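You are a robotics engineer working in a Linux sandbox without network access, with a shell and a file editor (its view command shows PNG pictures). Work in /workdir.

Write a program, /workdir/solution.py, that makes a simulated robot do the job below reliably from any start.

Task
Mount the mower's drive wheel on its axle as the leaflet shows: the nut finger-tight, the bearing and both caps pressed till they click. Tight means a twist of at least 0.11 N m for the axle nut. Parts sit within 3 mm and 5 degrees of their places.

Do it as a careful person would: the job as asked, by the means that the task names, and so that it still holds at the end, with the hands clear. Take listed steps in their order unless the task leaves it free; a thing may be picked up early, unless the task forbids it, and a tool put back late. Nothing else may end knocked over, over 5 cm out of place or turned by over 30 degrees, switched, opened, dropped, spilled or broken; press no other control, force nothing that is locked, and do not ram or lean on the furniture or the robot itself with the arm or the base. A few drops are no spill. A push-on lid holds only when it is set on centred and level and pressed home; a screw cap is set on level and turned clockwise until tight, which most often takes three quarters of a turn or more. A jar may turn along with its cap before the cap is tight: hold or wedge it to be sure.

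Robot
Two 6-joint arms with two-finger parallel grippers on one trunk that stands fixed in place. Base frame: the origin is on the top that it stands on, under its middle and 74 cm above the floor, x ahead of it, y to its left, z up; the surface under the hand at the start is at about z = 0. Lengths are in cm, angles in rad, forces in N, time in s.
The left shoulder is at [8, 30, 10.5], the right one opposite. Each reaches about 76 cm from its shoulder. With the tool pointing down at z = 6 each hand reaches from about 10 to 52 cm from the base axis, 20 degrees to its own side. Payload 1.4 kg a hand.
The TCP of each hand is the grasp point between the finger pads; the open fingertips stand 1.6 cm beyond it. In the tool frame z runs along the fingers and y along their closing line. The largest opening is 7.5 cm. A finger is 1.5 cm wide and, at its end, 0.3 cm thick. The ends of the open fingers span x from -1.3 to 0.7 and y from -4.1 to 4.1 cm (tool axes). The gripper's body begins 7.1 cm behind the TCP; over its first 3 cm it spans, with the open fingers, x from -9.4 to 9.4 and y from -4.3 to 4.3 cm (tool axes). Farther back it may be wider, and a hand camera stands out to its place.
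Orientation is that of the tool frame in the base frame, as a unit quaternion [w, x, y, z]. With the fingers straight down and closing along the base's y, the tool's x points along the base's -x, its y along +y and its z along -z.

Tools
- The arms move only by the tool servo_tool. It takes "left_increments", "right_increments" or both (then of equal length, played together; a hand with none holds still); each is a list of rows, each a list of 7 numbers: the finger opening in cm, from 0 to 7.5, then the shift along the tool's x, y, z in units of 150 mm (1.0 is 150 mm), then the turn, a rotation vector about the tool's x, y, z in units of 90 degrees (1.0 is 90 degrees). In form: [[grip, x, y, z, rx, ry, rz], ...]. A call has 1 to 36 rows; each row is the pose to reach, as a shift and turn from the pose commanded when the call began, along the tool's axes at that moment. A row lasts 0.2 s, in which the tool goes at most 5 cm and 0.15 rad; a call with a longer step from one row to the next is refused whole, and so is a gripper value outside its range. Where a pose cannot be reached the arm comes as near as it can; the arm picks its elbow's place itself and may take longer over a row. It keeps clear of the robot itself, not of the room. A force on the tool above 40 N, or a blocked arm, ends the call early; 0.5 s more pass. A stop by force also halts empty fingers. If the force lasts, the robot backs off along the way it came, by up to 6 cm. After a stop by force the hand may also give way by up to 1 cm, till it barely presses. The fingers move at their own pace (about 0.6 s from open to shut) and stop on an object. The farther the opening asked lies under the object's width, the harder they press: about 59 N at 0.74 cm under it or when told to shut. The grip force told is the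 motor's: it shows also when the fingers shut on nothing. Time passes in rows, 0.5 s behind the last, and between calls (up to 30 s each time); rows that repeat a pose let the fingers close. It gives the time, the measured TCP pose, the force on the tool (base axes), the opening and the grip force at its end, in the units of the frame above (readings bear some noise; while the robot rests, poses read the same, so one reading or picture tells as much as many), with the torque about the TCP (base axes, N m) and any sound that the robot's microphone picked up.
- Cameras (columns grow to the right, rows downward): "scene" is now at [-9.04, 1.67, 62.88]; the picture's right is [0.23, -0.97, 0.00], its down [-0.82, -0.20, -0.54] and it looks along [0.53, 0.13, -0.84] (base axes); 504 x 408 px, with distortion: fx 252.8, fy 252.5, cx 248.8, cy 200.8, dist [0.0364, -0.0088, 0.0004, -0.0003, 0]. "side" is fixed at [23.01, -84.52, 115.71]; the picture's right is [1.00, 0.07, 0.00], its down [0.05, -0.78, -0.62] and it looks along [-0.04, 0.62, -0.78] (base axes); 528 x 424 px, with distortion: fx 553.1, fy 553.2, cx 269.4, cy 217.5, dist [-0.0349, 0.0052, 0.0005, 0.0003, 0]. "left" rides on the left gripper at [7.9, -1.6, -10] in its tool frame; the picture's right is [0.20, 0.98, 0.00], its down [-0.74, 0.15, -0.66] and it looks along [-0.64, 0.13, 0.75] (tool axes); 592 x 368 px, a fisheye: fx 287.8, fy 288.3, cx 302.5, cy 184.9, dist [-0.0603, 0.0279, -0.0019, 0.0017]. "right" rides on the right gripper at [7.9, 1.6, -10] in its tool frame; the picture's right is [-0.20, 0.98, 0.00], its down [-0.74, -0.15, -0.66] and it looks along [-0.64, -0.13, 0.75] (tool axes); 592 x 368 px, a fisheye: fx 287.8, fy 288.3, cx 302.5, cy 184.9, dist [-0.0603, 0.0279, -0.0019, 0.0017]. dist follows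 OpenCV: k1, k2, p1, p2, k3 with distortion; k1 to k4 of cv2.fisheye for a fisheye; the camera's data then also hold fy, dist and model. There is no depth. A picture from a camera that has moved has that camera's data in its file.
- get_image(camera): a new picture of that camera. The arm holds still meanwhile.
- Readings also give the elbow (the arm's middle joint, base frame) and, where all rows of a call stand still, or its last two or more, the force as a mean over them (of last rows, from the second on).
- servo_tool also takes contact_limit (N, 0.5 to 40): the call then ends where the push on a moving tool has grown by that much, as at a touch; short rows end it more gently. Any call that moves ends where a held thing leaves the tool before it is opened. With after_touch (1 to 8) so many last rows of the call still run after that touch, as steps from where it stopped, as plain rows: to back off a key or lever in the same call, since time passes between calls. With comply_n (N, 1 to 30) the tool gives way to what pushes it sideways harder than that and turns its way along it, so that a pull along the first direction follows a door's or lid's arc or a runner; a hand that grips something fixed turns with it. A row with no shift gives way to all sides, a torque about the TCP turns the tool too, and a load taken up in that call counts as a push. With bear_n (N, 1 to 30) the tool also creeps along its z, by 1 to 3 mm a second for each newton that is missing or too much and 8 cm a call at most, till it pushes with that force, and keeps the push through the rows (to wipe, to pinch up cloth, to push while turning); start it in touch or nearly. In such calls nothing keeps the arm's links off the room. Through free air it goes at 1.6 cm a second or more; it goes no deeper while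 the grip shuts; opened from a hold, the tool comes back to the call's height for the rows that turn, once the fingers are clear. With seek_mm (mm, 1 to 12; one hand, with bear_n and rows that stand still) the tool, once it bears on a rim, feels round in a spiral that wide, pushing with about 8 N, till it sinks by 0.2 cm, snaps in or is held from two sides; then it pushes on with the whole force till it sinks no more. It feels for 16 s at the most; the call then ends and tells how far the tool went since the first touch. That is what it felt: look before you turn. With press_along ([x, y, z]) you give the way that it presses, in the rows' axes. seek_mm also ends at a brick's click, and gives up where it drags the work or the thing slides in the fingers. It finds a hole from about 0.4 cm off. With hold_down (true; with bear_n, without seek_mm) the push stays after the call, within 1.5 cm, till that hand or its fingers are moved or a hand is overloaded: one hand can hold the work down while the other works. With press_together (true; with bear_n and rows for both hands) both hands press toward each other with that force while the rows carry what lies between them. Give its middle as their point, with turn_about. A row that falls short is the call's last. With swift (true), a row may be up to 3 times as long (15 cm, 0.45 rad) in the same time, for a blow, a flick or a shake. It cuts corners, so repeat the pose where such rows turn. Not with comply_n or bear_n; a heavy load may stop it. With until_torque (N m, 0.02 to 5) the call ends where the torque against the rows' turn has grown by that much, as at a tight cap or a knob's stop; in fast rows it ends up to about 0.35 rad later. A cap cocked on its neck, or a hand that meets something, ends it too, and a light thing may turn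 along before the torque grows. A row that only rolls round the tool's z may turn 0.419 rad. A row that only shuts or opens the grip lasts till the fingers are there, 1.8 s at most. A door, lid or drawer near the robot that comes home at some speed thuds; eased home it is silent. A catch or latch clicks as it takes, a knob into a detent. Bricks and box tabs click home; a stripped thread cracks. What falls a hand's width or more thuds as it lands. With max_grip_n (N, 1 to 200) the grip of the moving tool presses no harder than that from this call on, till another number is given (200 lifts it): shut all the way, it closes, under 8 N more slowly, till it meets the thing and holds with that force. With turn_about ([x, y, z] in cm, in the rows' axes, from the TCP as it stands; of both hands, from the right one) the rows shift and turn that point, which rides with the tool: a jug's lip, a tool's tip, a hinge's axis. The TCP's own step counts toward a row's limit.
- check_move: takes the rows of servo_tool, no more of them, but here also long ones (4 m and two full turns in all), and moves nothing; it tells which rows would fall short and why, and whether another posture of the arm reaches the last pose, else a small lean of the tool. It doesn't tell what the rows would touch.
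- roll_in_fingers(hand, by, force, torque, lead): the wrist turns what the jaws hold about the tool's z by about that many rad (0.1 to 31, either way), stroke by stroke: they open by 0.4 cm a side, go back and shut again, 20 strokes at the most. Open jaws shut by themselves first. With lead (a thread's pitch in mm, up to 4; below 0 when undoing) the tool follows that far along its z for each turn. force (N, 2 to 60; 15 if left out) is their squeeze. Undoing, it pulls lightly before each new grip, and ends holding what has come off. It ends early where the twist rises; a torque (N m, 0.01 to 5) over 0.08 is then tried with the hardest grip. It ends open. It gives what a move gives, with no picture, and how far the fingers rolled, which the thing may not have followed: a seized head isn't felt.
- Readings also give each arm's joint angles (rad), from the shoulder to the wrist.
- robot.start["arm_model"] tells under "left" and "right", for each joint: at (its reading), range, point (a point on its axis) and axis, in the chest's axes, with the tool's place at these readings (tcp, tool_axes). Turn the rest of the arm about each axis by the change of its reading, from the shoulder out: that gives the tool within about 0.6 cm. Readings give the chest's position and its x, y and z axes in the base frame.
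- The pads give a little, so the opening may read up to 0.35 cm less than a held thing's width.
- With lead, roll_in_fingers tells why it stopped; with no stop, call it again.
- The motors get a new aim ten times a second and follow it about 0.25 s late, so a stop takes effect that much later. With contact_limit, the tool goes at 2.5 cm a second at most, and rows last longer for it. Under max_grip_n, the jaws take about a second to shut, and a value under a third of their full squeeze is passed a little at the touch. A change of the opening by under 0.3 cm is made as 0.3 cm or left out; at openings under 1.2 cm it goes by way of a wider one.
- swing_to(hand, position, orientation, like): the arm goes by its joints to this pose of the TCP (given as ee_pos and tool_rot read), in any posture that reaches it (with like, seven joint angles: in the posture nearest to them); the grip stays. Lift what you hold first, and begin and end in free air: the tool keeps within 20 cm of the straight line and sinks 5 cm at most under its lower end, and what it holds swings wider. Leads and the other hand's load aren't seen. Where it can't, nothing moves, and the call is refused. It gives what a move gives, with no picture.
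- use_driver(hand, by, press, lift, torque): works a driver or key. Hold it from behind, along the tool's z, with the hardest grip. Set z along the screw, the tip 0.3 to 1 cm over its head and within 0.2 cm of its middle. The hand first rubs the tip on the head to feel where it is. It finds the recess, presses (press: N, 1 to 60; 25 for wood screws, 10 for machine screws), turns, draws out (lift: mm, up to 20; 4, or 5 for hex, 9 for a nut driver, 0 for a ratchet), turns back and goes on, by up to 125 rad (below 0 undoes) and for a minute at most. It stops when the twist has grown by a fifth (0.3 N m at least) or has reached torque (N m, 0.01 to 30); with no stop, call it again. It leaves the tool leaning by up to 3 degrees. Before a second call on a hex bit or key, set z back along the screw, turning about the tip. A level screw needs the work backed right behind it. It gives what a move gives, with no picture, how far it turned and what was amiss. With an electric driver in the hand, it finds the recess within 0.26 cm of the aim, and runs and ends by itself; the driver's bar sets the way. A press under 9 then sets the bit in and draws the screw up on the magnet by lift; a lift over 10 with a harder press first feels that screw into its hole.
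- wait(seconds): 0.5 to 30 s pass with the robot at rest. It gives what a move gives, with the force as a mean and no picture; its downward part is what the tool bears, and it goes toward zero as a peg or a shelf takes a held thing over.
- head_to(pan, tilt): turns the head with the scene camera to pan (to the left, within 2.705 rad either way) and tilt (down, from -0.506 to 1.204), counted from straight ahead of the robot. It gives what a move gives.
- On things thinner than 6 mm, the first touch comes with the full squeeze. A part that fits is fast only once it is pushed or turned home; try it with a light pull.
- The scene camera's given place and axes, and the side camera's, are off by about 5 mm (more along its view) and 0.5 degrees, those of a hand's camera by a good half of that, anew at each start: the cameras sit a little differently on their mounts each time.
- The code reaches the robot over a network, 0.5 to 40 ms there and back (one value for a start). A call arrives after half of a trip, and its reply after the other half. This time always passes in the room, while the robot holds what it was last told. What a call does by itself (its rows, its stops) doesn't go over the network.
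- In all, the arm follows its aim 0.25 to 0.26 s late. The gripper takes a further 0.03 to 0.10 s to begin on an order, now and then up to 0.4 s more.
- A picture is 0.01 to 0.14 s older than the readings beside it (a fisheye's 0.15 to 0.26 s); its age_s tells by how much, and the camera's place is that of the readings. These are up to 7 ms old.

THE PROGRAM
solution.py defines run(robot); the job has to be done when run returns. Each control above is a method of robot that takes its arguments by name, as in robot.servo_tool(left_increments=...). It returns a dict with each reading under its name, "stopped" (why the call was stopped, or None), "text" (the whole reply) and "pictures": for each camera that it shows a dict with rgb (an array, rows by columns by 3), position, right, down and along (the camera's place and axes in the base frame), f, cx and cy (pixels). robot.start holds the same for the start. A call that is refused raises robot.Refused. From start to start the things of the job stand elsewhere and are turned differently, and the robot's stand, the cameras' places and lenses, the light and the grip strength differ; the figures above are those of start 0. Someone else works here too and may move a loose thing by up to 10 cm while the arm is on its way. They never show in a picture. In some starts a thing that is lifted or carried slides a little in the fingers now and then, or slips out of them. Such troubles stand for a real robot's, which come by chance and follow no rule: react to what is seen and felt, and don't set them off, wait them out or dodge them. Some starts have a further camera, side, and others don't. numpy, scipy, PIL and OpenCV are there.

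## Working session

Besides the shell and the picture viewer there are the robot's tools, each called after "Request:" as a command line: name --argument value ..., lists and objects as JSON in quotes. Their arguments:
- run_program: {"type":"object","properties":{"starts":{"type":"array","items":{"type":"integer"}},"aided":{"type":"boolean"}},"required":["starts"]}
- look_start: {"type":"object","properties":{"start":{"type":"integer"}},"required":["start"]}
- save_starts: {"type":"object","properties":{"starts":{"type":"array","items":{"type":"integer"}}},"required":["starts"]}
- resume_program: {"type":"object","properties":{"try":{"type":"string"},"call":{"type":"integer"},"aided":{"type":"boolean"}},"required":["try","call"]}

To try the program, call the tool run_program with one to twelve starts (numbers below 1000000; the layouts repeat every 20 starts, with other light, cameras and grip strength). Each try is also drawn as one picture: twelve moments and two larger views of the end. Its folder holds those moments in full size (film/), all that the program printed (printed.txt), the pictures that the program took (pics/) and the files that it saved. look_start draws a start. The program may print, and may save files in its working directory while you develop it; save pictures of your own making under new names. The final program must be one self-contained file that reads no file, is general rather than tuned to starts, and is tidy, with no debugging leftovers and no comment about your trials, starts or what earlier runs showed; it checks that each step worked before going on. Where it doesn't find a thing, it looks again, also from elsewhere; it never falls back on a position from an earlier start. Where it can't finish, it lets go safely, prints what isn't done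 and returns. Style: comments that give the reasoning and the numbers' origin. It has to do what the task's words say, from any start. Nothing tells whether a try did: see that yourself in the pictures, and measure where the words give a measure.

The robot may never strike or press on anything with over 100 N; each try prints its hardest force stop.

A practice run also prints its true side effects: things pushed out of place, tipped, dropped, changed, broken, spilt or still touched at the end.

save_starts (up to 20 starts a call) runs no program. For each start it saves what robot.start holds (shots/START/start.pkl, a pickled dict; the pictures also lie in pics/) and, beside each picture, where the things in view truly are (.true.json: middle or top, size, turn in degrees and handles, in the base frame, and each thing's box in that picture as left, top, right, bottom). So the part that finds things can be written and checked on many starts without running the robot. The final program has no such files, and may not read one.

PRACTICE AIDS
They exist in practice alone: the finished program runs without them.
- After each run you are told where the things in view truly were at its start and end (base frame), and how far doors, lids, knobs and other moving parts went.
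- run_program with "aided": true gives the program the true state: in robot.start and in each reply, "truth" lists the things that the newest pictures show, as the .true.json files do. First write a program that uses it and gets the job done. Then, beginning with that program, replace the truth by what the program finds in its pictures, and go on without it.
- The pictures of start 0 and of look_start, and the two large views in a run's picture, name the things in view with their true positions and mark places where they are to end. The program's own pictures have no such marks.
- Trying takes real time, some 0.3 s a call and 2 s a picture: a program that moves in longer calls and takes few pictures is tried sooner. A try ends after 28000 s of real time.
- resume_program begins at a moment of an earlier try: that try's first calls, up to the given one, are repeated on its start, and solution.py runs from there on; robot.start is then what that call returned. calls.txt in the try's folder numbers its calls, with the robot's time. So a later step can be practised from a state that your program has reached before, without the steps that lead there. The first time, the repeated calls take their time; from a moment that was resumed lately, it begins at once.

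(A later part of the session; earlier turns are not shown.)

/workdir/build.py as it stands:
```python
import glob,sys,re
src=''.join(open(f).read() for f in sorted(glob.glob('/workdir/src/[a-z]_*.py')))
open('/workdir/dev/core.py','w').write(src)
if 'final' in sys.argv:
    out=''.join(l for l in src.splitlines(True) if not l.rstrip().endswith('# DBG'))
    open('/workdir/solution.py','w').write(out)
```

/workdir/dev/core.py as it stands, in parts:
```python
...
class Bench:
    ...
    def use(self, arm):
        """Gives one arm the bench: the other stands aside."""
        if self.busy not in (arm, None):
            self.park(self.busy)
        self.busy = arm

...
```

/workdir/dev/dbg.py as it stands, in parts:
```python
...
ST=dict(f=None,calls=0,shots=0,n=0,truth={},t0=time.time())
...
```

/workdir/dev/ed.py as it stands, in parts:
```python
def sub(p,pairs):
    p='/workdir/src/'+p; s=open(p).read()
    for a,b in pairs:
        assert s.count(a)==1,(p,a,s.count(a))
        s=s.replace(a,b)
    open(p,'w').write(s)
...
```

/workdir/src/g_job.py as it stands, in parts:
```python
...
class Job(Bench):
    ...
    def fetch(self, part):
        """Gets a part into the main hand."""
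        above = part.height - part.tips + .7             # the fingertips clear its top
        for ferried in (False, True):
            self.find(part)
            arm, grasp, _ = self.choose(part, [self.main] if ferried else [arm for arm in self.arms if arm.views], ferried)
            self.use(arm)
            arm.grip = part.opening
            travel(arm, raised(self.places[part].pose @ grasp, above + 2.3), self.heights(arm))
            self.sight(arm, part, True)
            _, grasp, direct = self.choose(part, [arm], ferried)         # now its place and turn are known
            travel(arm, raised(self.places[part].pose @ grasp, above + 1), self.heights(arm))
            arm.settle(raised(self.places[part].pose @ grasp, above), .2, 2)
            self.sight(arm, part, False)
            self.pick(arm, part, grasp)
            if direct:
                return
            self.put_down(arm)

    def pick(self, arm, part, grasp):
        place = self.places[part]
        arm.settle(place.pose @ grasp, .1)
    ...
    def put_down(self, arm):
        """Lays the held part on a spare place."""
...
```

```bash
cd /workdir; cat dev/dbg.py dev/dry.py dev/ed.py dev/mont.py; cat solution.py; ls runs | tail -20
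```

```text
import sys,pickle,time,os,json
sys.path.insert(0,'/workdir/dev')
import core
from core import *
np.set_printoptions(suppress=True,precision=3,linewidth=220)
Part.__reduce__=lambda s:(part_named,(s.name,))
def part_named(n): return [p for p in core.PARTS if p.name==n][0]
ST=dict(f=None,calls=0,shots=0,n=0,truth={},t0=time.time())
def log(self,*a):
    if ST['f'] is None: ST['f']=open('log.txt','w')
    print(f"[{ST['calls']} {self.reply['time_s']:.0f}s]",*a,file=ST['f'],flush=True)
def note(self,name,args,reply):
    ST['calls']+=1
    if time.time()-ST['t0']>ST.get('limit',900): raise SystemExit('real-time guard')
    for t in reply.get('truth') or []: ST['truth'][t['name']]=t
    if name=='get_image': return
    extra={k:v for k,v in reply.items() if not k.startswith(('left','right','chest','head','time','text','truth','pict','stopped','arm_m'))}
    if reply.get('stopped') or extra or name not in('servo_tool','head_to') or any(k for k in args if not k.endswith('increments')):
        log(self,'   call',name,{k:v for k,v in args.items() if not k.endswith('increments')},'stopped:',reply.get('stopped'),extra)
def record(self,arm,cam):
    ST['shots']+=1; os.makedirs('cams',exist_ok=True)
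    d=dict(cam.__dict__); d['rgb']=cam.rgb.astype(np.uint8); d.pop('hidden'); d['side']=arm.side if arm else 'scene'; d['truth']=dict(ST['truth'])
    if arm: d.update(error=arm.error.copy(),load=arm.load and arm.load.name,hold=arm.hold)
    cam.number=ST['shots']; pickle.dump(d,open(f"cams/{ST['shots']:03d}.pkl",'wb'))
def show(self,cam,tag,fit,zoom=None):
    ST['n']+=1; os.makedirs('fits',exist_ok=True)
    log(self,f"  fit {ST['n']} pic {getattr(cam,'number',0)} {tag}: share {fit.share:.2f} seen {fit.seen:.2f}",np.round(twist(fit.pose)*[1,1,1,57.3,57.3,57.3],2))
    uv=cam.project(fit.points); lo=np.clip(uv.min(0)-25,0,[500,300]).astype(int); hi=np.clip(uv.max(0)+25,lo+20,cam.rgb.shape[1::-1]).astype(int)
    sc=min(5,560/(hi-lo)[0],400/(hi-lo)[1])
    im=cv2.resize(np.clip(cam.rgb[lo[1]:hi[1],lo[0]:hi[0],::-1]*1.4,0,255).astype(np.uint8),None,fx=sc,fy=sc,interpolation=cv2.INTER_CUBIC)
    seen=cam.sees(uv)
    for u,ok,s in zip(uv,fit.agree,seen):
        if np.abs(u).max()<3000: cv2.circle(im,tuple(np.round((u-lo+.5)*sc-.5).astype(int).tolist()),1,(0,255,0) if ok else (255,0,255) if s else (255,128,0),-1)
    if cam.fisheye: im=im[::-1,::-1]
    cv2.imwrite(f"fits/{ST['n']:03d}_{tag.replace(' ','_')}.png",im)
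    pickle.dump((getattr(cam,'number',0),tag,inv(cam.pose)@fit.pose,cam.hidden.astype(bool),fit.share),open(f"fits/{ST['n']:03d}.pkl",'wb'))
def save(job,name):
    r,job.robot=job.robot,None; rep=job.reply; job.reply={k:v for k,v in rep.items() if k!='pictures'}
    pickle.dump((job,ST['calls'],ST['truth']),open(f'state_{name}.pkl','wb')); job.robot=r; job.reply=rep
    job.log('== saved',name,'at call',ST['calls'],'real',round(time.time()-ST['t0']))
def load(robot,path):
    job,ST['calls'],ST['truth']=pickle.load(open(path,'rb')); job.robot=robot; return job
Bench.log=log; Bench.note=note; Bench.record=record; Bench.show=show; Bench.save=save
def tr(job,name):
    t=ST['truth'][name]; job.log('TRUTH',name,t['centre'],t['yaw'],t['tilt'],t['foot_top_z'])
def cheat(job,part):
    job.call('get_image',camera='scene'); t=ST['truth'][part.name]; job.places[part]=Place(*t['centre'][:2],rad(t['yaw']+{SHIELD:90,NUT:30}.get(part,0)))
def fetch(job,part):
    for k in range(3):
        try: return job.fetch(part)
        except Trouble as e:
            job.log('TROUBLE',e); a=job.busy; a.line(raised(a.wanted,2)); cheat(job,part)
def peek(job,part):
    job.busy.look(); tr(job,part.name)
import sys; sys.path.insert(0,'/workdir/dev')
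from data import *
import core,time
from core import *
np.set_printoptions(suppress=True,precision=2,linewidth=220)
V='-v' in sys.argv
class Fake:
    class Refused(Exception): pass
    def __init__(s,n):
        s.n=n; s.start=pickle.load(open(f'/workdir/shots/{n}/start.pkl','rb')); s.r={k:v for k,v in s.start.items() if k!='pictures'}; s.shots=0; s.calls=0; s.pan=0
    def head_to(s,pan,tilt): s.pan=pan; return dict(s.r)
    def get_image(s,camera):
        s.shots+=1
        if s.shots<=3 or s.n==12: return {'pictures':s.start['pictures']}
        return {'pictures':{'scene':pic(rundir(s.n)+'/pics/%s_scene.png'%{0:'007',.8:'009',-.8:'005'}[s.pan])}}
    def servo_tool(s,**k):
        s.calls+=1; side='left' if 'left_increments' in k else 'right'; rows=np.array(k[side+'_increments']); arm=[a for a in s.job.arms if a.side==side][0]
        P=np.r_[[np.eye(4)],nudge(rows[:,1:]*ROW_UNITS)]; st=twist(inv(P[:-1])@P[1:])
        if norm(st[:,:3],axis=1).max()>5 or norm(st[:,3:],axis=1).max()>.15: raise s.Refused(f'long row {norm(st[:,:3],axis=1).max():.1f} {norm(st[:,3:],axis=1).max():.2f}')
        q=arm.aim
        for p in P[1:]: q=arm.inverse(arm.forward(arm.aim)@p,q)[0]
        q=q-arm.lag; T=arm.forward(q); a=np.zeros(7); a[JOINTS]=q
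        s.r=dict(s.r); s.r.update({side+'_ee_pos':T[:3,3].tolist(),side+'_tool_rot':np.roll(Rotation.from_matrix(T[:3,:3]).as_quat(),1).tolist(),side+'_joint angles':a.tolist(),side+'_opening':rows[-1,0] or s.job.current.width-.1,'stopped':None})
        return s.r
out=[]
def log(self,*a):
    if V: print(*a)
    if a[0] in('choose','TROUBLE'): out.append(' '.join(map(str,a[1:])).replace("'",'').replace('True','T').replace('False','F').replace(', ',',').replace('left','L').replace('right','R'))
    if a[0]=='  travel' and a[2]>400: out.append(f'!travel {a[2]} {a[3][-1]}')
Bench.log=log; Bench.note=Bench.record=Bench.show=Bench.save=lambda *a:None
class Dry(Job):
    def measure_arm(s,arm,base):
        s.use(arm); heights=s.heights(arm); axle=base.pose[:3,3]; distance=norm(axle[:2]-arm.foot); n=0
        for back, aside, z, yaw, lean, tip in ((0, 0, 15, 0, 0, 0), (5, 0, 20, 0, 25, 0), (0, 5, 14, -20, 0, 12),(0, 0, 13.5, -70, 0, 0), (10, 0, 12, 0, 0, 0), (0, 0, 13.5, 70, 0, 0)):
            turn = frame((0, aside, 0), rad([-tip, -lean, 0])) @ flat(0, 0, rad(yaw) * (1 if distance < 42 else .5))
            goal = outward(arm, arm.bearing(axle), max(min(distance, 38) - back, 17), z, turn)
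            if goal is None or overlap(swollen(heights, 1.5), goal, hand_points(7.5)) > 0: continue
            n+=1
        out.append(f'{arm.side}:{n}'); arm.views=[1]
    def find(s,part):
        if part not in s.places:
            s.believe(part,np.array(s.T[part.name]['centre'][:2])); s.clutter=map_clutter(s.overview,s.fixtures()+s.movables); out.append('?'+part.name)
    def sight(s,arm,part,first):
        if first and part not in s.got:
            t=s.T[part.name]; s.places[part]=Place(*t['centre'][:2],rad(t['yaw']+{SHIELD:90,NUT:30}.get(part,0))); s.got.add(part)
    def see_load(s,*a): pass
    def see_assembly(s,*a): pass
    def press(s): s.clicks=1; return True
    def start_nut(s,seat):
        s.stroke(seat,0,np.pi); s.let_go(s.main,2.5)
    def tighten(s,seen):
        arm=s.main; arm.hold = inv(grasp_pose(NUT.tips + .05, np.pi / 2)); sweep=rad(120)
        flats = spun(s.seat(NUT), rad(np.arange(0, 360, 60))); seat = cheapest(flats, np.abs(arm.reach(flats @ inv(arm.hold))[0][:, 5] - sweep / 2))
        travel(arm, raised(seat, 3.3) @ inv(arm.hold), s.heights(arm)); s.stroke(seat,0,sweep); arm.lift(3)
    def inspect(s,part):
        arm=s.main; s.mounted.add(part); arm.grip=7.5
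        travel(arm, outward(arm, arm.bearing(s.base.pose[:3, 3]), norm(s.base.at[:2] - arm.foot), 13.5), s.heights(arm)); return s.seat(part)
Arm.look=lambda s:None
for n in [int(a) for a in sys.argv[1:] if a!='-v']:
    t=time.time(); r=Fake(n); job=r.job=Dry(r); job.T=truth(n); job.got=set(); out.clear()
    for p in PARTS: job.T.setdefault(p.name,dict(centre=[57.1,-54],yaw=0))
    try:
        job.survey(); out.append('park '+str([round(np.degrees(a.bearing(a.pose[:3,3]))) for a in job.arms]))
        for p in PARTS: job.current=p; out.append('|'); job.mount(p)
        job.withdraw()
    except Trouble as e: out.append('STOP '+str(e))
    txt=' '.join(out)
    for p in PARTS: txt=txt.replace(p.name+' [','[')
    print(n,txt,r.calls,round(time.time()-t),flush=True)
def sub(p,pairs):
    p='/workdir/src/'+p; s=open(p).read()
    for a,b in pairs:
        assert s.count(a)==1,(p,a,s.count(a))
        s=s.replace(a,b)
    open(p,'w').write(s)
def between(p,a,b,new):
    p='/workdir/src/'+p; s=open(p).read(); assert s.count(a)==1,(a,s.count(a)); i=s.index(a); j=s.index(b,i+1) if b else len(s)
    open(p,'w').write(s[:i]+new+s[j:])
import sys, cv2, numpy as np
def mont(files,out,cols=2,scale=1.0,rot=False,crop=None,gain=1.0):
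    ims=[]
    for f in files:
        im=cv2.imread(f) if isinstance(f,str) else f
        if crop: im=im[crop[1]:crop[3],crop[0]:crop[2]]
        if rot: im=im[::-1,::-1]
        im=np.clip(im.astype(np.float32)*gain,0,255).astype(np.uint8)
        im=cv2.resize(im,None,fx=scale,fy=scale,interpolation=cv2.INTER_CUBIC)
        if isinstance(f,str): cv2.putText(im,f.split('/')[-1][:-4],(3,14),0,.5,(0,255,255),1)
        ims.append(im)
    h=max(i.shape[0] for i in ims); w=max(i.shape[1] for i in ims)
    rows=(len(ims)+cols-1)//cols
    W=np.zeros((rows*h,cols*w,3),np.uint8)
    for k,i in enumerate(ims): W[k//cols*h:k//cols*h+i.shape[0],k%cols*w:k%cols*w+i.shape[1]]=i
    cv2.imwrite(out,W)
if __name__=='__main__':
    import argparse
    a=argparse.ArgumentParser(); a.add_argument('f',nargs='+'); a.add_argument('-o',default='/tmp/a.png'); a.add_argument('-c',type=int,default=2); a.add_argument('-s',type=float,default=1); a.add_argument('-r',action='store_true'); a.add_argument('-g',type=float,default=1); a.add_argument('--crop',type=lambda s:[int(x) for x in s.split(',')])
    a=a.parse_args(); mont(a.f,a.o,a.c,a.s,a.r,a.crop,a.g)
import sys
sys.path.insert(0,'/workdir/dev')
from dbg import *
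def run(robot):
    ST['limit']=200
    job=Job(robot); H=np.zeros(MAP_SHAPE,np.float32); H[:]=7; out=[]
    def keep(name,r): out.append((name,r['pictures'][name],r.get('truth'),{k:v for k,v in job.reply.items() if k not in('pictures','truth','text')}))
    for arm in job.arms:
        travel(arm,flat(*arm.foot,np.sign(arm.foot[1])*rad(75))@frame((20,0,15))@DOWN,H)
    for pan in (-.8,0,.8):
        job.call('head_to',pan=pan,tilt=.95); keep('scene',job.call('get_image',camera='scene'))
    for arm in job.arms: keep(arm.side,job.call('get_image',camera=arm.side))
    for arm in job.arms:
        for b in (25,-25):
            travel(arm,leaned(flat(*arm.foot,np.sign(arm.foot[1])*rad(b))@frame((20,0,15))@DOWN,np.array(np.sign(arm.foot[1])*rad(b)),np.array(0.)),H)
            keep(arm.side,job.call('get_image',camera=arm.side))
        if arm.side=='left': travel(arm,flat(*arm.foot,np.sign(arm.foot[1])*rad(75))@frame((20,0,15))@DOWN,H)
    pickle.dump((out,robot.start),open('survey.pkl','wb'))
024_start0
025_start1
025_start10
025_start2
025_start3
025_start4
025_start5
025_start6
025_start7
025_start8
025_start9
026_start11
026_start12
026_start13
026_start14
026_start15
026_start16
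026_start17
026_start18
026_start19
```

```bash
cd /workdir; cat > /tmp/e1.py <<'E'
import sys; sys.path.insert(0,'/workdir/dev')
from ed import *
sub('g_job.py',[("""            self.put_down(arm)

    def pick""","""            self.put_down(arm)
            self.use(self.main)

    def pick""")])
E
python3 /tmp/e1.py; python3 build.py; cd dev; cat data.py hull.py; timeout 200 python3 dry.py 3 -v | head -40
```

```text
import sys,json,glob,pickle,os
sys.path.insert(0,'/workdir/dev')
import numpy as np, cv2
from PIL import Image
def pic(path):
    d=json.load(open(path[:-4]+'.json')); d['rgb']=np.array(Image.open(path).convert('RGB')); return d
def rundir(s):
    for p in (f'/workdir/runs/024_start{s}',f'/workdir/runs/025_start{s}',f'/workdir/runs/026_start{s}'):
        if os.path.exists(p): return p
def truth(s):
    T={}
    for f in glob.glob(f'/workdir/shots/{s}/pics/*.true.json'):
        d=json.load(open(f)); d=d if isinstance(d,list) else d.get('things',d)
        for t in d: T[t['name']]=t
    return T
from evalspots import *
import time
ims=[]
for s in map(int,sys.argv[1:]):
    job=setup(s); T=truth(s); plans=[Plan(c) for c in cams(s,job) if not c.fisheye]; bodies=fixed(s,job)[:1]
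    for p in PARTS:
        sp=max([x for pl in plans for x in pl.spots(p) if p.name in T and norm(x[1]-T[p.name]['centre'][:2])<4],key=lambda x:x[0],default=None)
        if sp: bodies+=p.bodies(flat(*sp[1]),1.)
        elif p.name in T: bodies+=p.bodies(flat(*T[p.name]['centre'][:2]),1.)
    t=time.time(); H=map_clutter(plans,bodies); print(time.time()-t)
    im=cv2.applyColorMap(np.uint8(np.sqrt(H/50)*255),cv2.COLORMAP_TURBO)
    for n,t in T.items():
        i,j=cells(np.array(t['centre'])); cv2.circle(im,(int(j),int(i)),int(max(t['size'][:2])*2),(255,255,255),1)
    ims.append(im[::-1,::-1])
mont(ims,'/tmp/m1.png',3,.8)
believe dust shield [34.8 -6.9] 0.97
believe pinion gear [20.1 -0.5] 0.93
believe wheel bearing [ 27.1 -22.2] 0.85
believe axle nut [ 25.6 -36.6] 0.86
believe hub cap [ 38.1 -28.2] 0.97
  travel left 18353 [[39.6, 29.6, 11.6], [11.2, 49.3, 15.0], [11.2, 49.3, 15.0]]
  travel right 115 [[33.0, -29.7, 12.1], [11.2, -49.3, 15.0], [11.2, -49.3, 15.0]]
believe dust shield [34.8 -6.5] 0.99
believe pinion gear [20.1 -0.6] 0.98
believe pinion cap [25.2 10.5] 0.89
believe drive wheel [37.6 36.8] 0.99
believe wheel bearing [ 27.6 -22.3] 0.91
believe axle nut [ 25.6 -36.6] 0.95
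believe hub cap [ 38.2 -28.2] 0.99
  travel right 0 [[11.2, -49.3, 15.0]]
choose dust shield [(8, 'left', True)]
  travel left 88 [[11.2, 49.3, 15.0], [22.7, 8.8, 15.5], [34.7, -6.3, 6.2]]
choose dust shield [(12, 'left', True)]
  travel left 4 [[35.8, -6.2, 4.9]]
  settled 0 [-0.  0.  0. -0. -0.  0.] lag [0. 0. 0. 0. 0. 0.]
  settled 0 [-0.  0.  0. -0. -0.  0.] lag [0. 0. 0. 0. 0. 0.]
  travel left 46 [[32.7, -2.4, 12.0], [31.4, 16.0, 12.8], [31.4, 16.0, 12.8]]
  lower 7.94 at [-0.    0.    7.94  0.    0.    0.  ] F [-1.3, -0.1, 0.0]
  lower 7.49 at [-0.    0.    7.49 -0.   -0.    0.  ] F [-1.3, -0.1, 0.0]
  lower 7.14 at [-0.    0.    7.14 -0.   -0.   -0.  ] F [-1.3, -0.1, 0.0]
  lower 6.84 at [-0.    0.    6.84 -0.   -0.   -0.  ] F [-1.3, -0.1, 0.0]
  lower 6.59 at [-0.    0.    6.59 -0.   -0.   -0.  ] F [-1.3, -0.1, 0.0]
  lower 6.14 at [-0.    0.    6.14 -0.   -0.    0.  ] F [-1.3, -0.1, 0.0]
  lower 5.14 at [-0.    0.    5.14  0.    0.    0.  ] F [-1.3, -0.1, 0.0]
  lower 3.61 at [-0.    0.    3.61  0.    0.    0.  ] F [-1.3, -0.1, 0.0]
  lower 2.61 at [-0.    0.    2.61  0.    0.    0.  ] F [-1.3, -0.1, 0.0]
  lower 2.01 at [-0.    0.    2.01  0.    0.    0.  ] F [-1.3, -0.1, 0.0]
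  lower 1.01 at [-0.    0.    1.01  0.    0.    0.  ] F [-1.3, -0.1, 0.0]
  lower -0.60 at [-0.   0.  -0.6  0.   0.   0. ] F [-1.3, -0.1, 0.0]
  travel left 13 [[31.4, 16.0, 12.0], [31.5, 16.1, 13.5], [31.5, 16.1, 13.5]]
choose pinion gear [(5, 'left', True)]
  travel left 29 [[31.5, 16.1, 15.5], [20.1, -0.6, 5.9], [20.1, -0.6, 5.9]]
choose pinion gear [(5, 'left', True)]
  travel left 2 [[20.0, -0.7, 4.6]]
  settled 0 [-0. -0. -0. -0.  0.  0.] lag [0. 0. 0. 0. 0. 0.]Traceback (most recent call last):
  File "/workdir/dev/dry.py", line 69, in <module>
    print(n,txt,r.calls,round(time.time()-t),flush=True)
    ~~~~~^^^^^^^^^^^^^^^^^^^^^^^^^^^^^^^^^^^^^^^^^^^^^^^
BrokenPipeError: [Errno 32] Broken pipe
```

```bash
cd /workdir; cat > dev/drv_full.py <<'E'
import sys
sys.path.insert(0,'/workdir/dev')
from dbg import *
ST['limit']=1800
E
cp dev/drv_full.py solution.py
```

```text
(no output)
```

Request:
run_program --starts '[3]' --aided true

```text
start 3: the program ran to its end; ended at 1067 s after 574 calls; force stops 0; side effects: none; picture: runs/027_start3/film.png
truly, at the start (base frame, cm): dust shield middle [35.9, -6.4, 0.8], turned 139.0 degrees; pinion gear middle [20.0, -0.7, 0.7], turned 26.0 degrees; drive wheel middle [37.2, 36.6, 2.2], turned 100.0 degrees; pinion cap middle [25.2, 10.6, 0.5], turned 125.0 degrees; wheel bearing middle [27.0, -22.4, 0.6], turned -172.0 degrees; axle nut middle [26.3, -36.9, 0.6], turned 123.0 degrees; hub cap middle [37.4, -27.9, 1.5], turned 105.0 degrees; carburetor middle [40.7, -49.5, 2.6], turned -102.0 degrees; insulator block middle [30.7, -49.3, 0.7], turned -82.0 degrees; hank of rope middle [69.0, -33.0, 4.4], turned -84.0 degrees; wheel leaflet middle [64.4, 10.0, 13.3], turned -95.0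 degrees; carburetor gasket middle [37.0, -60.0, 1.5], turned -90.0 degrees; spacer plate middle [43.5, -60.0, 1.6], turned -90.0 degrees; gasket stand middle [37.0, -60.0, 0.7], turned -90.0 degrees; port gasket middle [30.5, -60.0, 1.5], turned -90.0 degrees; paint can middle [66.0, 64.0, 7.9], turned -70.0 degrees
truly, at the end (base frame, cm): dust shield middle [31.5, 16.1, 3.1], turned -91.0 degrees; pinion gear middle [36.5, 16.0, 3.3], turned 69.0 degrees; drive wheel middle [31.5, 16.0, 4.9], turned 60.0 degrees; pinion cap middle [36.5, 16.0, 4.5], turned 87.0 degrees; wheel bearing middle [31.5, 16.0, 6.7], turned -32.0 degrees; axle nut middle [31.5, 16.0, 8.0], turned 49.0 degrees; hub cap middle [31.5, 16.0, 7.6], turned -95.0 degrees; insulator block middle [30.7, -49.3, 0.7], turned -82.0 degrees; port gasket middle [30.5, -60.0, 1.5], turned -90.0 degrees; carburetor gasket middle [37.0, -60.0, 1.5], turned -90.0 degrees; gasket stand middle [37.0, -60.0, 0.7], turned -90.0 degrees; carburetor middle [40.7, -49.5, 2.6], turned -102.0 degrees; spacer plate middle [43.5, -60.0, 1.6], turned -90.0 degrees
Trouble: the dust shield is not where it was seen
Trouble: the pinion cap is not where it was seen
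Trouble: something keeps the left hand from [24.9 10.3  1.9]
Trouble: something keeps the left hand from [25.  10.4  1.9]
Trouble: something keeps the left hand from [25.  10.4  1.9]
Trouble: something keeps the left hand from [24.8 10.4  1.9]
Trouble: something keeps the left hand from [24.8 10.4  1.9]
The drive wheel is mounted.
```

View /workdir/runs/027_start3/film.png

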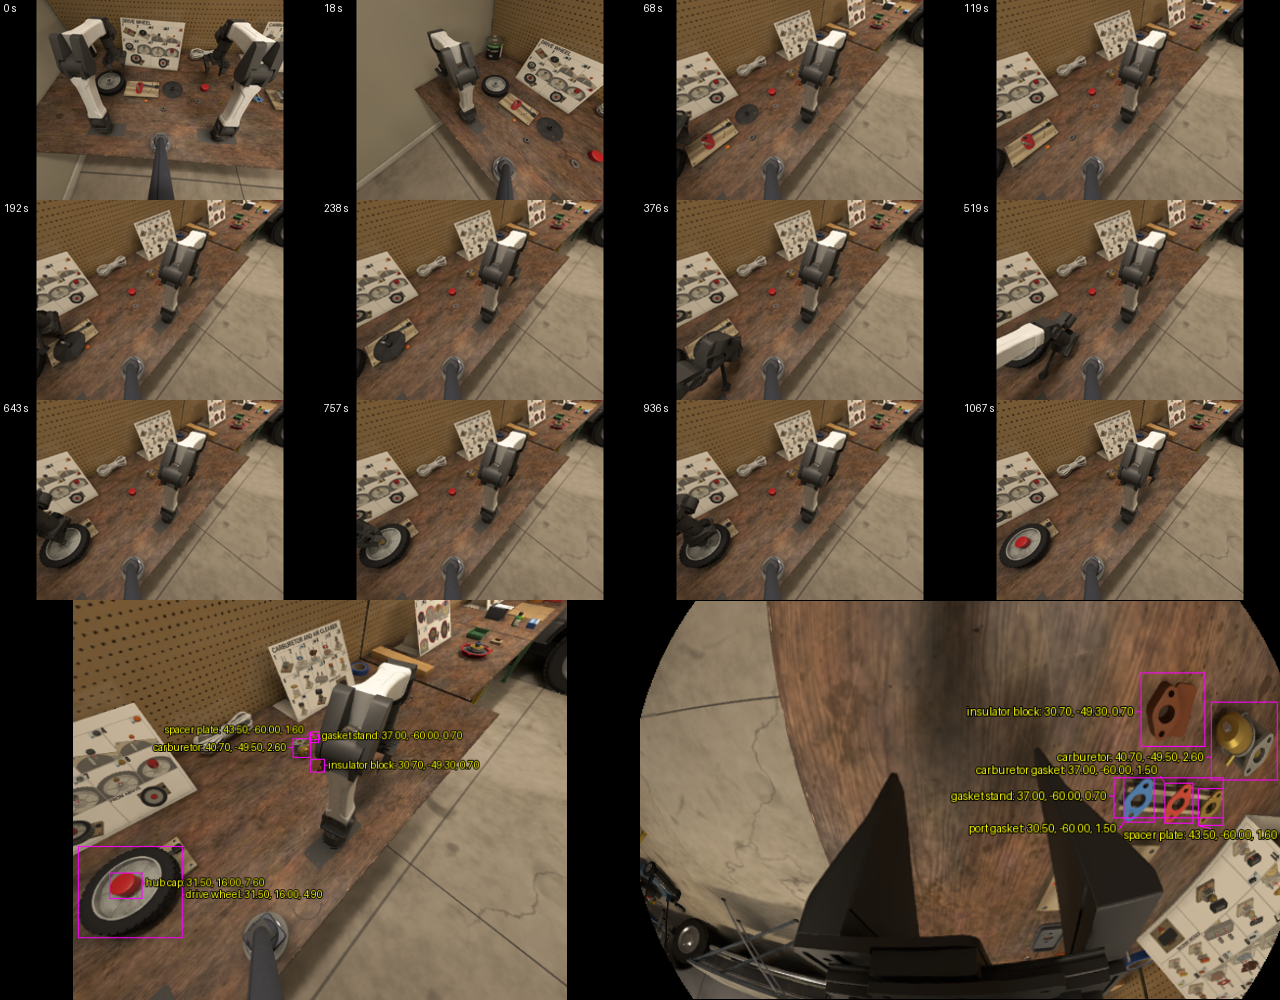

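```bash
cd /workdir/runs/027_start3; wc -l log.txt; cut -c1-210 log.txt | sed -n 1,150p
```

```text
606 log.txt
[1 1s]    call head_to {'pan': 0, 'tilt': 0.95} stopped: None {}
[3 3s]    call head_to {'pan': 0.8, 'tilt': 0.95} stopped: None {}
[5 5s]    call head_to {'pan': -0.8, 'tilt': 0.95} stopped: None {}
[6 5s] believe dust shield [33.8 -6.8] 0.99
[6 5s] believe pinion gear [19.6 -0.9] 0.98
[6 5s] believe wheel bearing [ 27.1 -22.2] 0.85
[6 5s] believe axle nut [ 26.1 -36.6] 0.86
[6 5s] believe hub cap [ 38.2 -28.2] 0.97
[6 5s]   travel left 17214 [[11.2, 49.3, 15.0]]
[7 10s]   travel right 115 [[33.0, -29.7, 12.1], [11.2, -49.3, 15.0], [11.2, -49.3, 15.0]]
[9 16s]    call head_to {'pan': 0, 'tilt': 0.95} stopped: None {}
[11 18s]    call head_to {'pan': 0.8, 'tilt': 0.95} stopped: None {}
[13 20s]    call head_to {'pan': -0.8, 'tilt': 0.95} stopped: None {}
[14 20s]   fit 1 pic 4 board: share 0.95 seen 1.00 [31.49 16.14  0.    0.01 -0.02 -0.08]
[14 20s] believe dust shield [33.8 -6.3] 0.98
[14 20s] believe pinion gear [20.1 -0.6] 0.98
[14 20s] believe pinion cap [25.2 10.5] 0.89
[14 20s] believe drive wheel [37.6 36.8] 0.99
[14 20s] believe wheel bearing [ 27.6 -22.3] 0.89
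[14 20s] believe axle nut [ 25.6 -36.6] 0.97
[14 20s] believe hub cap [ 38.2 -28.2] 1.0
[14 20s]   travel right 80 [[11.2, -49.3, 15.0], [16.1, -11.6, 15.5], [24.4, 3.3, 15.0]]
[17 31s]   fit 2 pic 7 base: share 0.90 seen 0.90 [31.34 15.5   0.78  1.39  2.36 -2.87]
[17 31s]   fit 3 pic 7 fingers: share 0.93 seen 1.00 [ 24.26   2.93  15.62 -87.46 148.94   7.03]
[17 31s] calibrate right [1.1 6.2] dq [ 1.4   0.81  0.05 -0.71  2.41 -1.55  0.  ] foot [ 0.05  0.18 -0.01] [-0.03 -0.03] mount [ 0.05 -0.08  0.22] [ 0.03  0.01 -0.03] last [31.49  16.144 -0.005]
[17 31s]   travel right 11 [[21.9, -1.1, 20.0]]
[19 35s]   fit 4 pic 8 base: share 0.93 seen 1.00 [31.56 16.14  0.07  0.17  0.46 -0.48]
[19 35s]   fit 5 pic 8 fingers: share 0.92 seen 1.00 [ 21.96  -1.2   20.08 -80.95 135.8   17.26]
[19 35s] calibrate right [1.2 0.4 1.3 0.2] dq [ 0.59  0.09  0.47 -0.56  2.06 -2.89 -0.07] foot [-0.17  0.49 -0.05] [-0.17 -0.29] mount [ 0.07 -0.22  0.42] [0.08 0.05 0.05] last [31.491 16.144  0.003]
[19 35s]   travel right 13 [[21.9, -1.3, 20.1], [20.0, 5.7, 14.0], [20.0, 5.7, 14.0]]
[21 38s]   fit 6 pic 9 base: share 0.91 seen 0.90 [31.27 16.34  0.05  0.25 -0.09  0.6 ]
[21 38s]   fit 7 pic 9 fingers: share 0.91 seen 1.00 [ 20.1    5.66  14.24 -71.24 150.31  -6.66]
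[21 38s] calibrate right [2.6 0.3 1.4 0.4 2.8 0.7] dq [ 0.26 -0.76  1.78 -0.68  1.53 -3.    0.42] foot [ 0.16  0.89 -0.07] [-0.2  -0.76] mount [ 0.09 -0.23  0.43] [ 0.04 -0.    0.08] last [31.49  16.143  0.002]
[21 38s]   travel right 6 [[24.4, 3.3, 13.5]]
[23 40s]   fit 8 pic 10 base: share 0.94 seen 0.66 [31.32 16.08  0.1  -0.21  0.49 -0.09]
[23 40s]   fit 9 pic 10 fingers: share 0.99 seen 1.00 [ 24.3    3.27  13.23 -40.86 172.58   3.67]
[23 40s] calibrate right [2.6 0.4 1.4 0.4 3.  0.8 2.6 0.9] dq [ 0.52 -0.58  1.39 -0.53  1.54 -2.48  0.35] foot [ 0.29  0.72 -0.11] [-0.34 -0.85] mount [ 0.07 -0.23  0.43] [0.04 0.06 0.04] last [31.49  16.143 -0
[23 40s]   travel right 13 [[19.5, -5.5, 12.0]]
[25 43s]   fit 10 pic 11 base: share 0.91 seen 0.70 [31.26 16.15 -0.2   0.21 -0.38  0.48]
[25 43s]   fit 11 pic 11 fingers: share 0.93 seen 1.00 [  19.61   -5.45   11.75   90.37 -155.23    0.22]
[25 43s] calibrate right [3.3 0.4 2.5 0.5 2.4 0.9 3.  0.8 4.2 0.4] dq [ 0.79  0.14 -0.34  0.66  1.45 -1.85  0.27] foot [ 0.46  0.54 -0.39] [-0.36 -0.99] mount [ 0.06 -0.24  0.42] [0.01 0.07 0.04] last [31.489 1
[25 43s]   travel right 13 [[24.4, 3.3, 13.5]]
[27 46s]   fit 12 pic 12 base: share 0.88 seen 0.78 [31.32 16.23 -0.04 -0.08  0.13 -0.07]
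[27 46s]   fit 13 pic 12 fingers: share 0.97 seen 1.00 [  24.56    2.98   13.68 -129.91  118.16    2.09]
[27 46s] calibrate right [4.2 0.7 2.5 0.4 1.4 0.8 3.5 0.8 3.8 0.5 3.6 0.5] dq [ 0.68  0.06 -0.23  0.6   1.35 -1.91  0.3 ] foot [ 0.48  0.57 -0.42] [-0.36 -1.09] mount [ 0.07 -0.23  0.41] [0.08 0.06 0.03] last [
[27 46s]   travel right 81 [[22.5, -0.3, 13.5], [11.2, -49.3, 15.0], [11.2, -49.3, 15.0]]
[29 56s]   travel left 53 [[11.2, 49.3, 15.0], [31.5, 16.1, 15.0], [31.5, 16.1, 15.0]]
[31 61s]   fit 14 pic 13 base: share 0.95 seen 0.92 [31.95 16.09 -0.22  1.6   0.66 -4.54]
[31 61s]   fit 15 pic 13 fingers: share 0.98 seen 1.00 [ 31.59  15.96  14.71  44.15 174.49  -0.63]
[31 61s] calibrate left [7.7 9.5] dq [-1.6  -0.55  0.13 -0.14 -1.25  2.2   0.  ] foot [-0.32 -0.03 -0.01] [-0.01 -0.01] mount [ 0.07 -0.02 -0.14] [-0.01  0.04 -0.02] last [31.491 16.145 -0.007]
[31 61s]   travel left 9 [[31.3, 16.4, 15.2], [27.1, 18.5, 20.0], [27.1, 18.5, 20.0]]
[33 65s]   fit 16 pic 14 base: share 0.94 seen 0.90 [31.87 16.23 -0.    0.77  0.3  -0.36]
[33 65s]   fit 17 pic 14 fingers: share 0.95 seen 1.00 [ 27.46  18.09  20.01  37.82 151.42  -8.97]
[33 65s] calibrate left [1.5 0.4 1.7 0.4] dq [-0.43 -0.1  -0.7  -0.63 -1.63  4.1  -0.39] foot [-0.66  0.82 -0.24] [ 0.28 -0.14] mount [ 0.32 -0.12 -0.38] [-0.09  0.18  0.15] last [31.492 16.143  0.001]
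[33 65s]   travel left 13 [[33.9, 20.5, 14.0]]
[35 68s]   fit 18 pic 15 base: share 0.96 seen 0.90 [31.47 16.25 -0.03  0.12  0.08  0.16]
[35 68s]   fit 19 pic 15 fingers: share 0.93 seen 1.00 [ 33.7   20.49  13.94  72.37 160.27 -18.31]
[35 68s] calibrate left [1.9 0.4 1.7 0.4 1.3 0.5] dq [-0.51 -0.26 -0.66 -0.37 -1.74  3.93 -0.28] foot [-0.52  0.71 -0.33] [ 0.27 -0.21] mount [ 0.31 -0.13 -0.37] [-0.13  0.23  0.17] last [31.492 16.143  0.   ]
[35 68s]   travel left 8 [[31.5, 16.1, 13.5]]
[37 71s]   fit 20 pic 16 base: share 0.92 seen 0.72 [31.51 16.14  0.03  0.01 -0.24 -0.24]
[37 71s]   fit 21 pic 16 fingers: share 0.99 seen 1.00 [  31.61   16.18   13.37 -135.55 -118.15    1.06]
[37 71s] calibrate left [1.8 0.4 1.6 0.4 1.8 0.5 1.5 0.4] dq [-0.69 -0.28 -0.68 -0.34 -1.9   3.82 -0.21] foot [-0.54  0.71 -0.31] [ 0.43 -0.17] mount [ 0.32 -0.14 -0.37] [-0.16  0.2   0.16] last [31.492 16.143 
[37 71s]   travel left 15 [[31.5, 16.2, 13.5], [22.7, 20.9, 12.0], [22.7, 20.9, 12.0]]
[39 76s]   fit 22 pic 17 base: share 0.92 seen 0.70 [31.41 16.26 -0.   -0.01  0.39  0.26]
[39 76s]   fit 23 pic 17 fingers: share 0.94 seen 1.00 [  22.77   20.81   11.93  -44.87 -174.17    0.29]
[39 76s] calibrate left [1.9 0.4 1.6 0.5 1.2 0.5 2.2 0.6 2.9 0.7] dq [-0.72 -0.33 -1.03  0.08 -1.82  3.73 -0.05] foot [-0.51  0.63 -0.5 ] [ 0.4  -0.15] mount [ 0.32 -0.15 -0.37] [-0.18  0.17  0.17] last [31.492
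[39 76s]   travel left 15 [[22.7, 20.9, 12.0], [31.5, 16.1, 13.5], [31.5, 16.1, 13.5]]
[41 80s]   fit 24 pic 18 base: share 0.95 seen 0.89 [31.52 16.24 -0.04 -0.06 -0.02  0.15]
[41 80s]   fit 25 pic 18 fingers: share 0.56 seen 1.00 [ 31.02  15.97  13.93 -62.95 168.37  -0.1 ]
[41 80s] calibrate left [2.4 0.3 1.7 0.4 0.8 0.4 2.7 0.4 2.7 0.6 2.2] dq [-0.68 -0.44 -0.94  0.1  -1.82  3.72  0.02] foot [-0.45  0.59 -0.51] [ 0.4  -0.14] mount [ 0.32 -0.15 -0.38] [-0.16  0.19  0.17] last [31
[41 80s] == saved before_dust_shield at call 41 real 68
[41 80s] choose dust shield [(9, 'left', True)]
[41 80s]   travel left 33 [[31.5, 16.1, 13.5], [31.6, -3.3, 12.0], [33.6, -6.0, 6.3]]
[43 88s]   fit 26 pic 19 dust shield: share 0.22 seen 0.95 [  34.96   -8.59    0.03   -0.14    0.15 -121.71]
[43 88s] TROUBLE dust shield the dust shield is not where it was seen
[47 92s] believe dust shield [ 41.5 -10.1] 0.74
[47 92s] choose dust shield [None, (20, 'left', False), None]
[47 92s]   travel left 11 [[40.9, -9.8, 6.3]]
[49 96s]   fit 27 pic 21 dust shield: share 0.88 seen 0.92 [  41.69  -10.62    0.37    0.22   -0.9  -132.87]
[49 96s] calibrate left [2.6 0.3 2.6 0.4 1.1 0.5 2.3 0.4 2.4 0.5 2.1 1.2] dq [-0.81 -0.57 -0.78  0.24 -2.05  3.54  0.49] foot [-0.31  0.57 -0.57] [ 0.59 -0.21] mount [ 0.31 -0.15 -0.38] [-0.15  0.22  0.17] last
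[49 96s] choose dust shield [None, (20, 'left', False)]
[49 96s]   travel left 5 [[41.4, -9.9, 5.0]]
[52 102s]   settled 1 [-0.09  0.07 -0.03  0.05 -0.39  0.01] lag [-4.2 -0.8 -7.2  3.6 -7.3 -6.4]
[53 102s]   fit 28 pic 22 dust shield: share 0.79 seen 0.95 [  41.75  -10.59    0.05   -0.04   -0.6  -132.64]
[53 102s] calibrate left [0.2 2.9 0.4 1.3 0.5 2.5 0.4 2.4 0.5 2.  1.8 2.8] dq [-0.81 -0.66 -0.49  0.1  -2.05  3.55  0.59] foot [-0.24  0.54 -0.52] [ 0.6  -0.27] mount [ 0.31 -0.14 -0.38] [-0.13  0.21  0.18] las
[56 106s]   settled 2 [-0.07 -0.    0.04 -0.16 -0.12  0.1 ] lag [-0.9 -2.8 11.2 -7.2 -0.8  1.8]
[58 107s]   load moved [ 0.01  0.05  0.03  0.4  -0.25  0.32] opening 2.48
[58 107s]   fit 29 pic 23 held dust shield: share 0.77 seen 0.89 [  41.87  -10.59    0.03   -0.15   -0.58 -132.46]
[60 109s]   load moved [ 0.01  0.01  0.   -0.14  0.07 -0.09] opening 2.48
[60 109s]   fit 30 pic 24 held dust shield: share 0.73 seen 0.89 [  41.81  -10.57    3.09   -0.17   -0.32 -132.58]
[60 109s]   travel left 100 [[28.6, 4.6, 15.5], [17.8, 53.3, 8.0], [17.8, 53.3, 4.6]]
[63 119s]   load moved [-0.01 -0.   -0.01  0.24 -0.13 -0.36] opening 2.48
[63 119s]   fit 31 pic 25 held dust shield: share 0.70 seen 0.89 [18.17 54.03  2.64  0.22 -0.09 -0.95]
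[64 120s]   lower 1.30 at [ 0.1  -0.12  1.44  0.   -0.23 -0.4 ] F [-0.1, 0.0, 0.7]
[65 122s]   lower 0.60 at [ 0.11 -0.05  0.62 -0.01 -0.22 -0.4 ] F [0.5, -0.3, 1.4]
[66 124s]   lower -0.30 at [0.05 0.57 0.39 1.29 0.06 0.09] F [0.4, -0.5, 5.8]
[68 127s] choose dust shield [(6, 'left', True)]
[68 127s]   travel left 4 [[18.0, 54.6, 6.1]]
[70 130s]   fit 32 pic 26 dust shield: share 0.93 seen 0.91 [17.85 54.38  0.36  1.42  0.14  0.46]
[70 130s] calibrate left [2.5 0.4 2.2 0.5 2.9 0.4 2.8 0.5 2.4 2.3 2.7 2.5] dq [-0.72  0.15 -0.58  0.11 -1.98  3.67  0.53] foot [-0.15  0.51 -0.52] [ 0.17 -0.84] mount [ 0.31 -0.14 -0.38] [-0.13  0.22  0.17] las
[70 130s] choose dust shield [(6, 'left', True)]
[70 130s]   travel left 2 [[17.9, 54.3, 4.8]]
[72 134s]   settled 0 [ 0.12  0.06  0.16 -0.12  0.3  -0.2 ] lag [0. 0. 0. 0. 0. 0.]
[73 134s]   fit 33 pic 27 dust shield: share 0.87 seen 0.89 [17.98 54.29 -0.04  0.56  0.11  0.37]
[73 134s] calibrate left [0.4 2.4 0.5 2.9 0.4 3.  0.5 2.5 2.3 2.5 2.2 2.7] dq [-0.74  0.25 -0.49  0.01 -2.03  3.66  0.5 ] foot [-0.13  0.52 -0.46] [ 0.18 -0.93] mount [ 0.31 -0.13 -0.38] [-0.13  0.22  0.17] las
[76 137s]   settled 2 [-0.02 -0.02 -0.09  0.08 -0.1  -0.04] lag [ 0.1  2.4  9.9 -2.8  5.6  1.5]
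[78 138s]   load moved [ 0.    0.12 -0.08  0.28  0.03 -0.12] opening 2.45
[78 138s]   fit 34 pic 28 held dust shield: share 0.81 seen 0.85 [17.95 54.31 -0.05  0.33  0.11  0.24]
[80 141s]   load moved [ 0.01  0.    0.02  0.02  0.01 -2.51] opening 2.45
[80 141s]   fit 35 pic 29 held dust shield: share 0.71 seen 0.84 [17.9  54.08  2.34 -0.25  0.42 -2.38]
[80 141s]   travel left 60 [[15.2, 48.8, 8.0], [29.7, 17.0, 15.5], [31.4, 16.0, 12.7]]
[83 147s]   load moved [-0.01  0.   -0.01 -0.21  0.06  2.58] opening 2.45
[83 147s]   fit 36 pic 30 held dust shield: share 0.80 seen 0.84 [31.72 16.29 10.86 -0.09 -0.13  2.41]
[83 147s]   seat moved [-0.01 -0.13  0.01 -0.03 -0.   -0.23] 42
[83 147s]   fit 37 pic 30 seat: share 1.00 seen 0.15 [31.48 16.01  0.01 -0.03 -0.   -0.27]
[84 148s]   lower 7.94 at [ 0.15  0.11  8.01  0.03 -0.15  0.47] F [3.3, -0.8, 2.6]
[85 150s]   lower 7.49 at [-0.04  0.03  7.39  0.13  0.16  0.07] F [-2.8, 2.4, -2.1]
[86 151s]   lower 7.14 at [0.04 0.03 7.25 0.08 0.01 0.07] F [0.4, 0.2, 0.9]
[87 151s]   load moved [-0.    0.   -0.    0.03 -0.1   0.03] opening 2.45
[87 151s]   fit 38 pic 31 held dust shield: share 0.79 seen 0.84 [31.53 16.05  9.57  0.11 -0.14 -0.23]
[87 151s]   seat moved [ 0.01 -0.07  0.01 -0.01  0.01 -0.11] 60
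[87 151s]   fit 39 pic 31 seat: share 1.00 seen 0.21 [31.5  16.07  0.01 -0.01  0.01 -0.15]
[88 152s]   lower 6.84 at [-0.   -0.03  7.02  0.09 -0.1  -0.12] F [0.3, 0.3, 1.3]
[89 152s]   lower 6.59 at [-0.08 -0.    6.59  0.09 -0.1  -0.12] F [1.2, -0.5, -0.6]
[90 154s]   lower 6.14 at [-0.02  0.    6.2  -0.11 -0.22  0.02] F [0.3, -0.9, 1.2]
[91 155s]   lower 5.14 at [ 0.03  0.01  5.23 -0.21 -0.27 -0.03] F [0.3, -0.1, 1.8]
[92 157s]   lower 3.61 at [ 0.03 -0.02  3.66 -0.11 -0.21 -0.28] F [-0.2, 0.1, 0.5]
[93 159s]   lower 2.61 at [ 0.08  0.06  2.67 -0.01 -0.15 -0.03] F [-0.3, 0.2, 0.6]
[94 160s]   lower 2.01 at [ 0.07 -0.01  2.06 -0.15 -0.36 -0.13] F [0.0, 1.5, 0.1]
[95 162s]   lower 1.01 at [ 0.06 -0.04  1.15 -0.19 -0.51 -0.29] F [0.4, 0.4, 1.0]
[96 164s]   lower -0.60 at [ 0.1  -0.07 -0.02 -0.09 -0.45 -0.13] F [1.9, -1.2, 6.0]
[98 168s]   travel left 12 [[31.8, 15.8, 12.0], [31.5, 16.1, 13.5], [31.5, 16.1, 13.5]]
[100 172s]   seat moved [-0.05  0.01  0.    0.11  0.17 -0.18] 130
[100 172s]   fit 40 pic 32 seat: share 0.96 seen 0.47 [31.45 16.15  0.    0.11  0.17 -0.22]
[100 172s]   fit 41 pic 32 seated dust shield: share 0.78 seen 0.95 [31.38 16.16  2.27  0.09 -0.48 -0.42]
[100 172s]   seated [-0.07  0.01 -0.01 -0.02 -0.64 -0.2 ]
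[100 172s] == saved before_pinion_gear at call 100 real 146
[100 172s] choose pinion gear [(5, 'left', True)]
[100 172s]   travel left 29 [[31.5, 16.1, 15.5], [20.0, -0.4, 6.0], [20.0, -0.4, 6.0]]
[102 176s]   fit 42 pic 33 pinion gear: share 0.93 seen 1.00 [20.24 -0.82 -0.1   0.12  0.09 25.61]
[102 176s] calibrate left [2.5 0.5 2.9 0.4 3.  0.5 2.5 2.3 2.5 2.2 2.8 1.2] dq [-0.75  0.2  -0.46  0.02 -2.01  3.65  0.53] foot [-0.13  0.5  -0.47] [ 0.16 -0.9 ] mount [ 0.31 -0.13 -0.38] [-0.13  0.21  0.17] la
[102 176s] choose pinion gear [(5, 'left', True)]
[102 176s]   travel left 2 [[20.1, -0.6, 4.7]]
[105 180s]   settled 1 [ 0.04 -0.01  0.01  0.1   0.17 -0.03] lag [ 0.3  7.4  3.6 -3.  -1.5 -5. ]
[106 180s]   fit 43 pic 34 pinion gear: share 0.89 seen 1.00 [20.28 -0.87 -0.06  0.05  0.07 25.51]
[106 180s] calibrate left [0.5 2.9 0.4 3.  0.5 2.5 2.2 2.5 2.2 2.8 1.3 1. ] dq [-0.74  0.18 -0.4  -0.03 -2.    3.65  0.54] foot [-0.13  0.5  -0.44] [ 0.15 -0.88] mount [ 0.31 -0.13 -0.38] [-0.13  0.21  0.17] la
[108 183s]   settled 1 [-0.   -0.04 -0.07  0.03  0.07 -0.22] lag [ 1.1  5.8  9.2 -4.4 -2.7 -2.4]
[110 184s]   load moved [ 0.02  0.05  0.07  0.76 -0.2  -0.43] opening 2.42
[110 184s]   fit 44 pic 35 held pinion gear: share 0.77 seen 0.59 [20.28 -0.74  0.07  0.75  0.01 25.24]
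[112 186s]   load moved [ 0.    0.01 -0.02  0.51 -0.07 -0.02] opening 2.42
```

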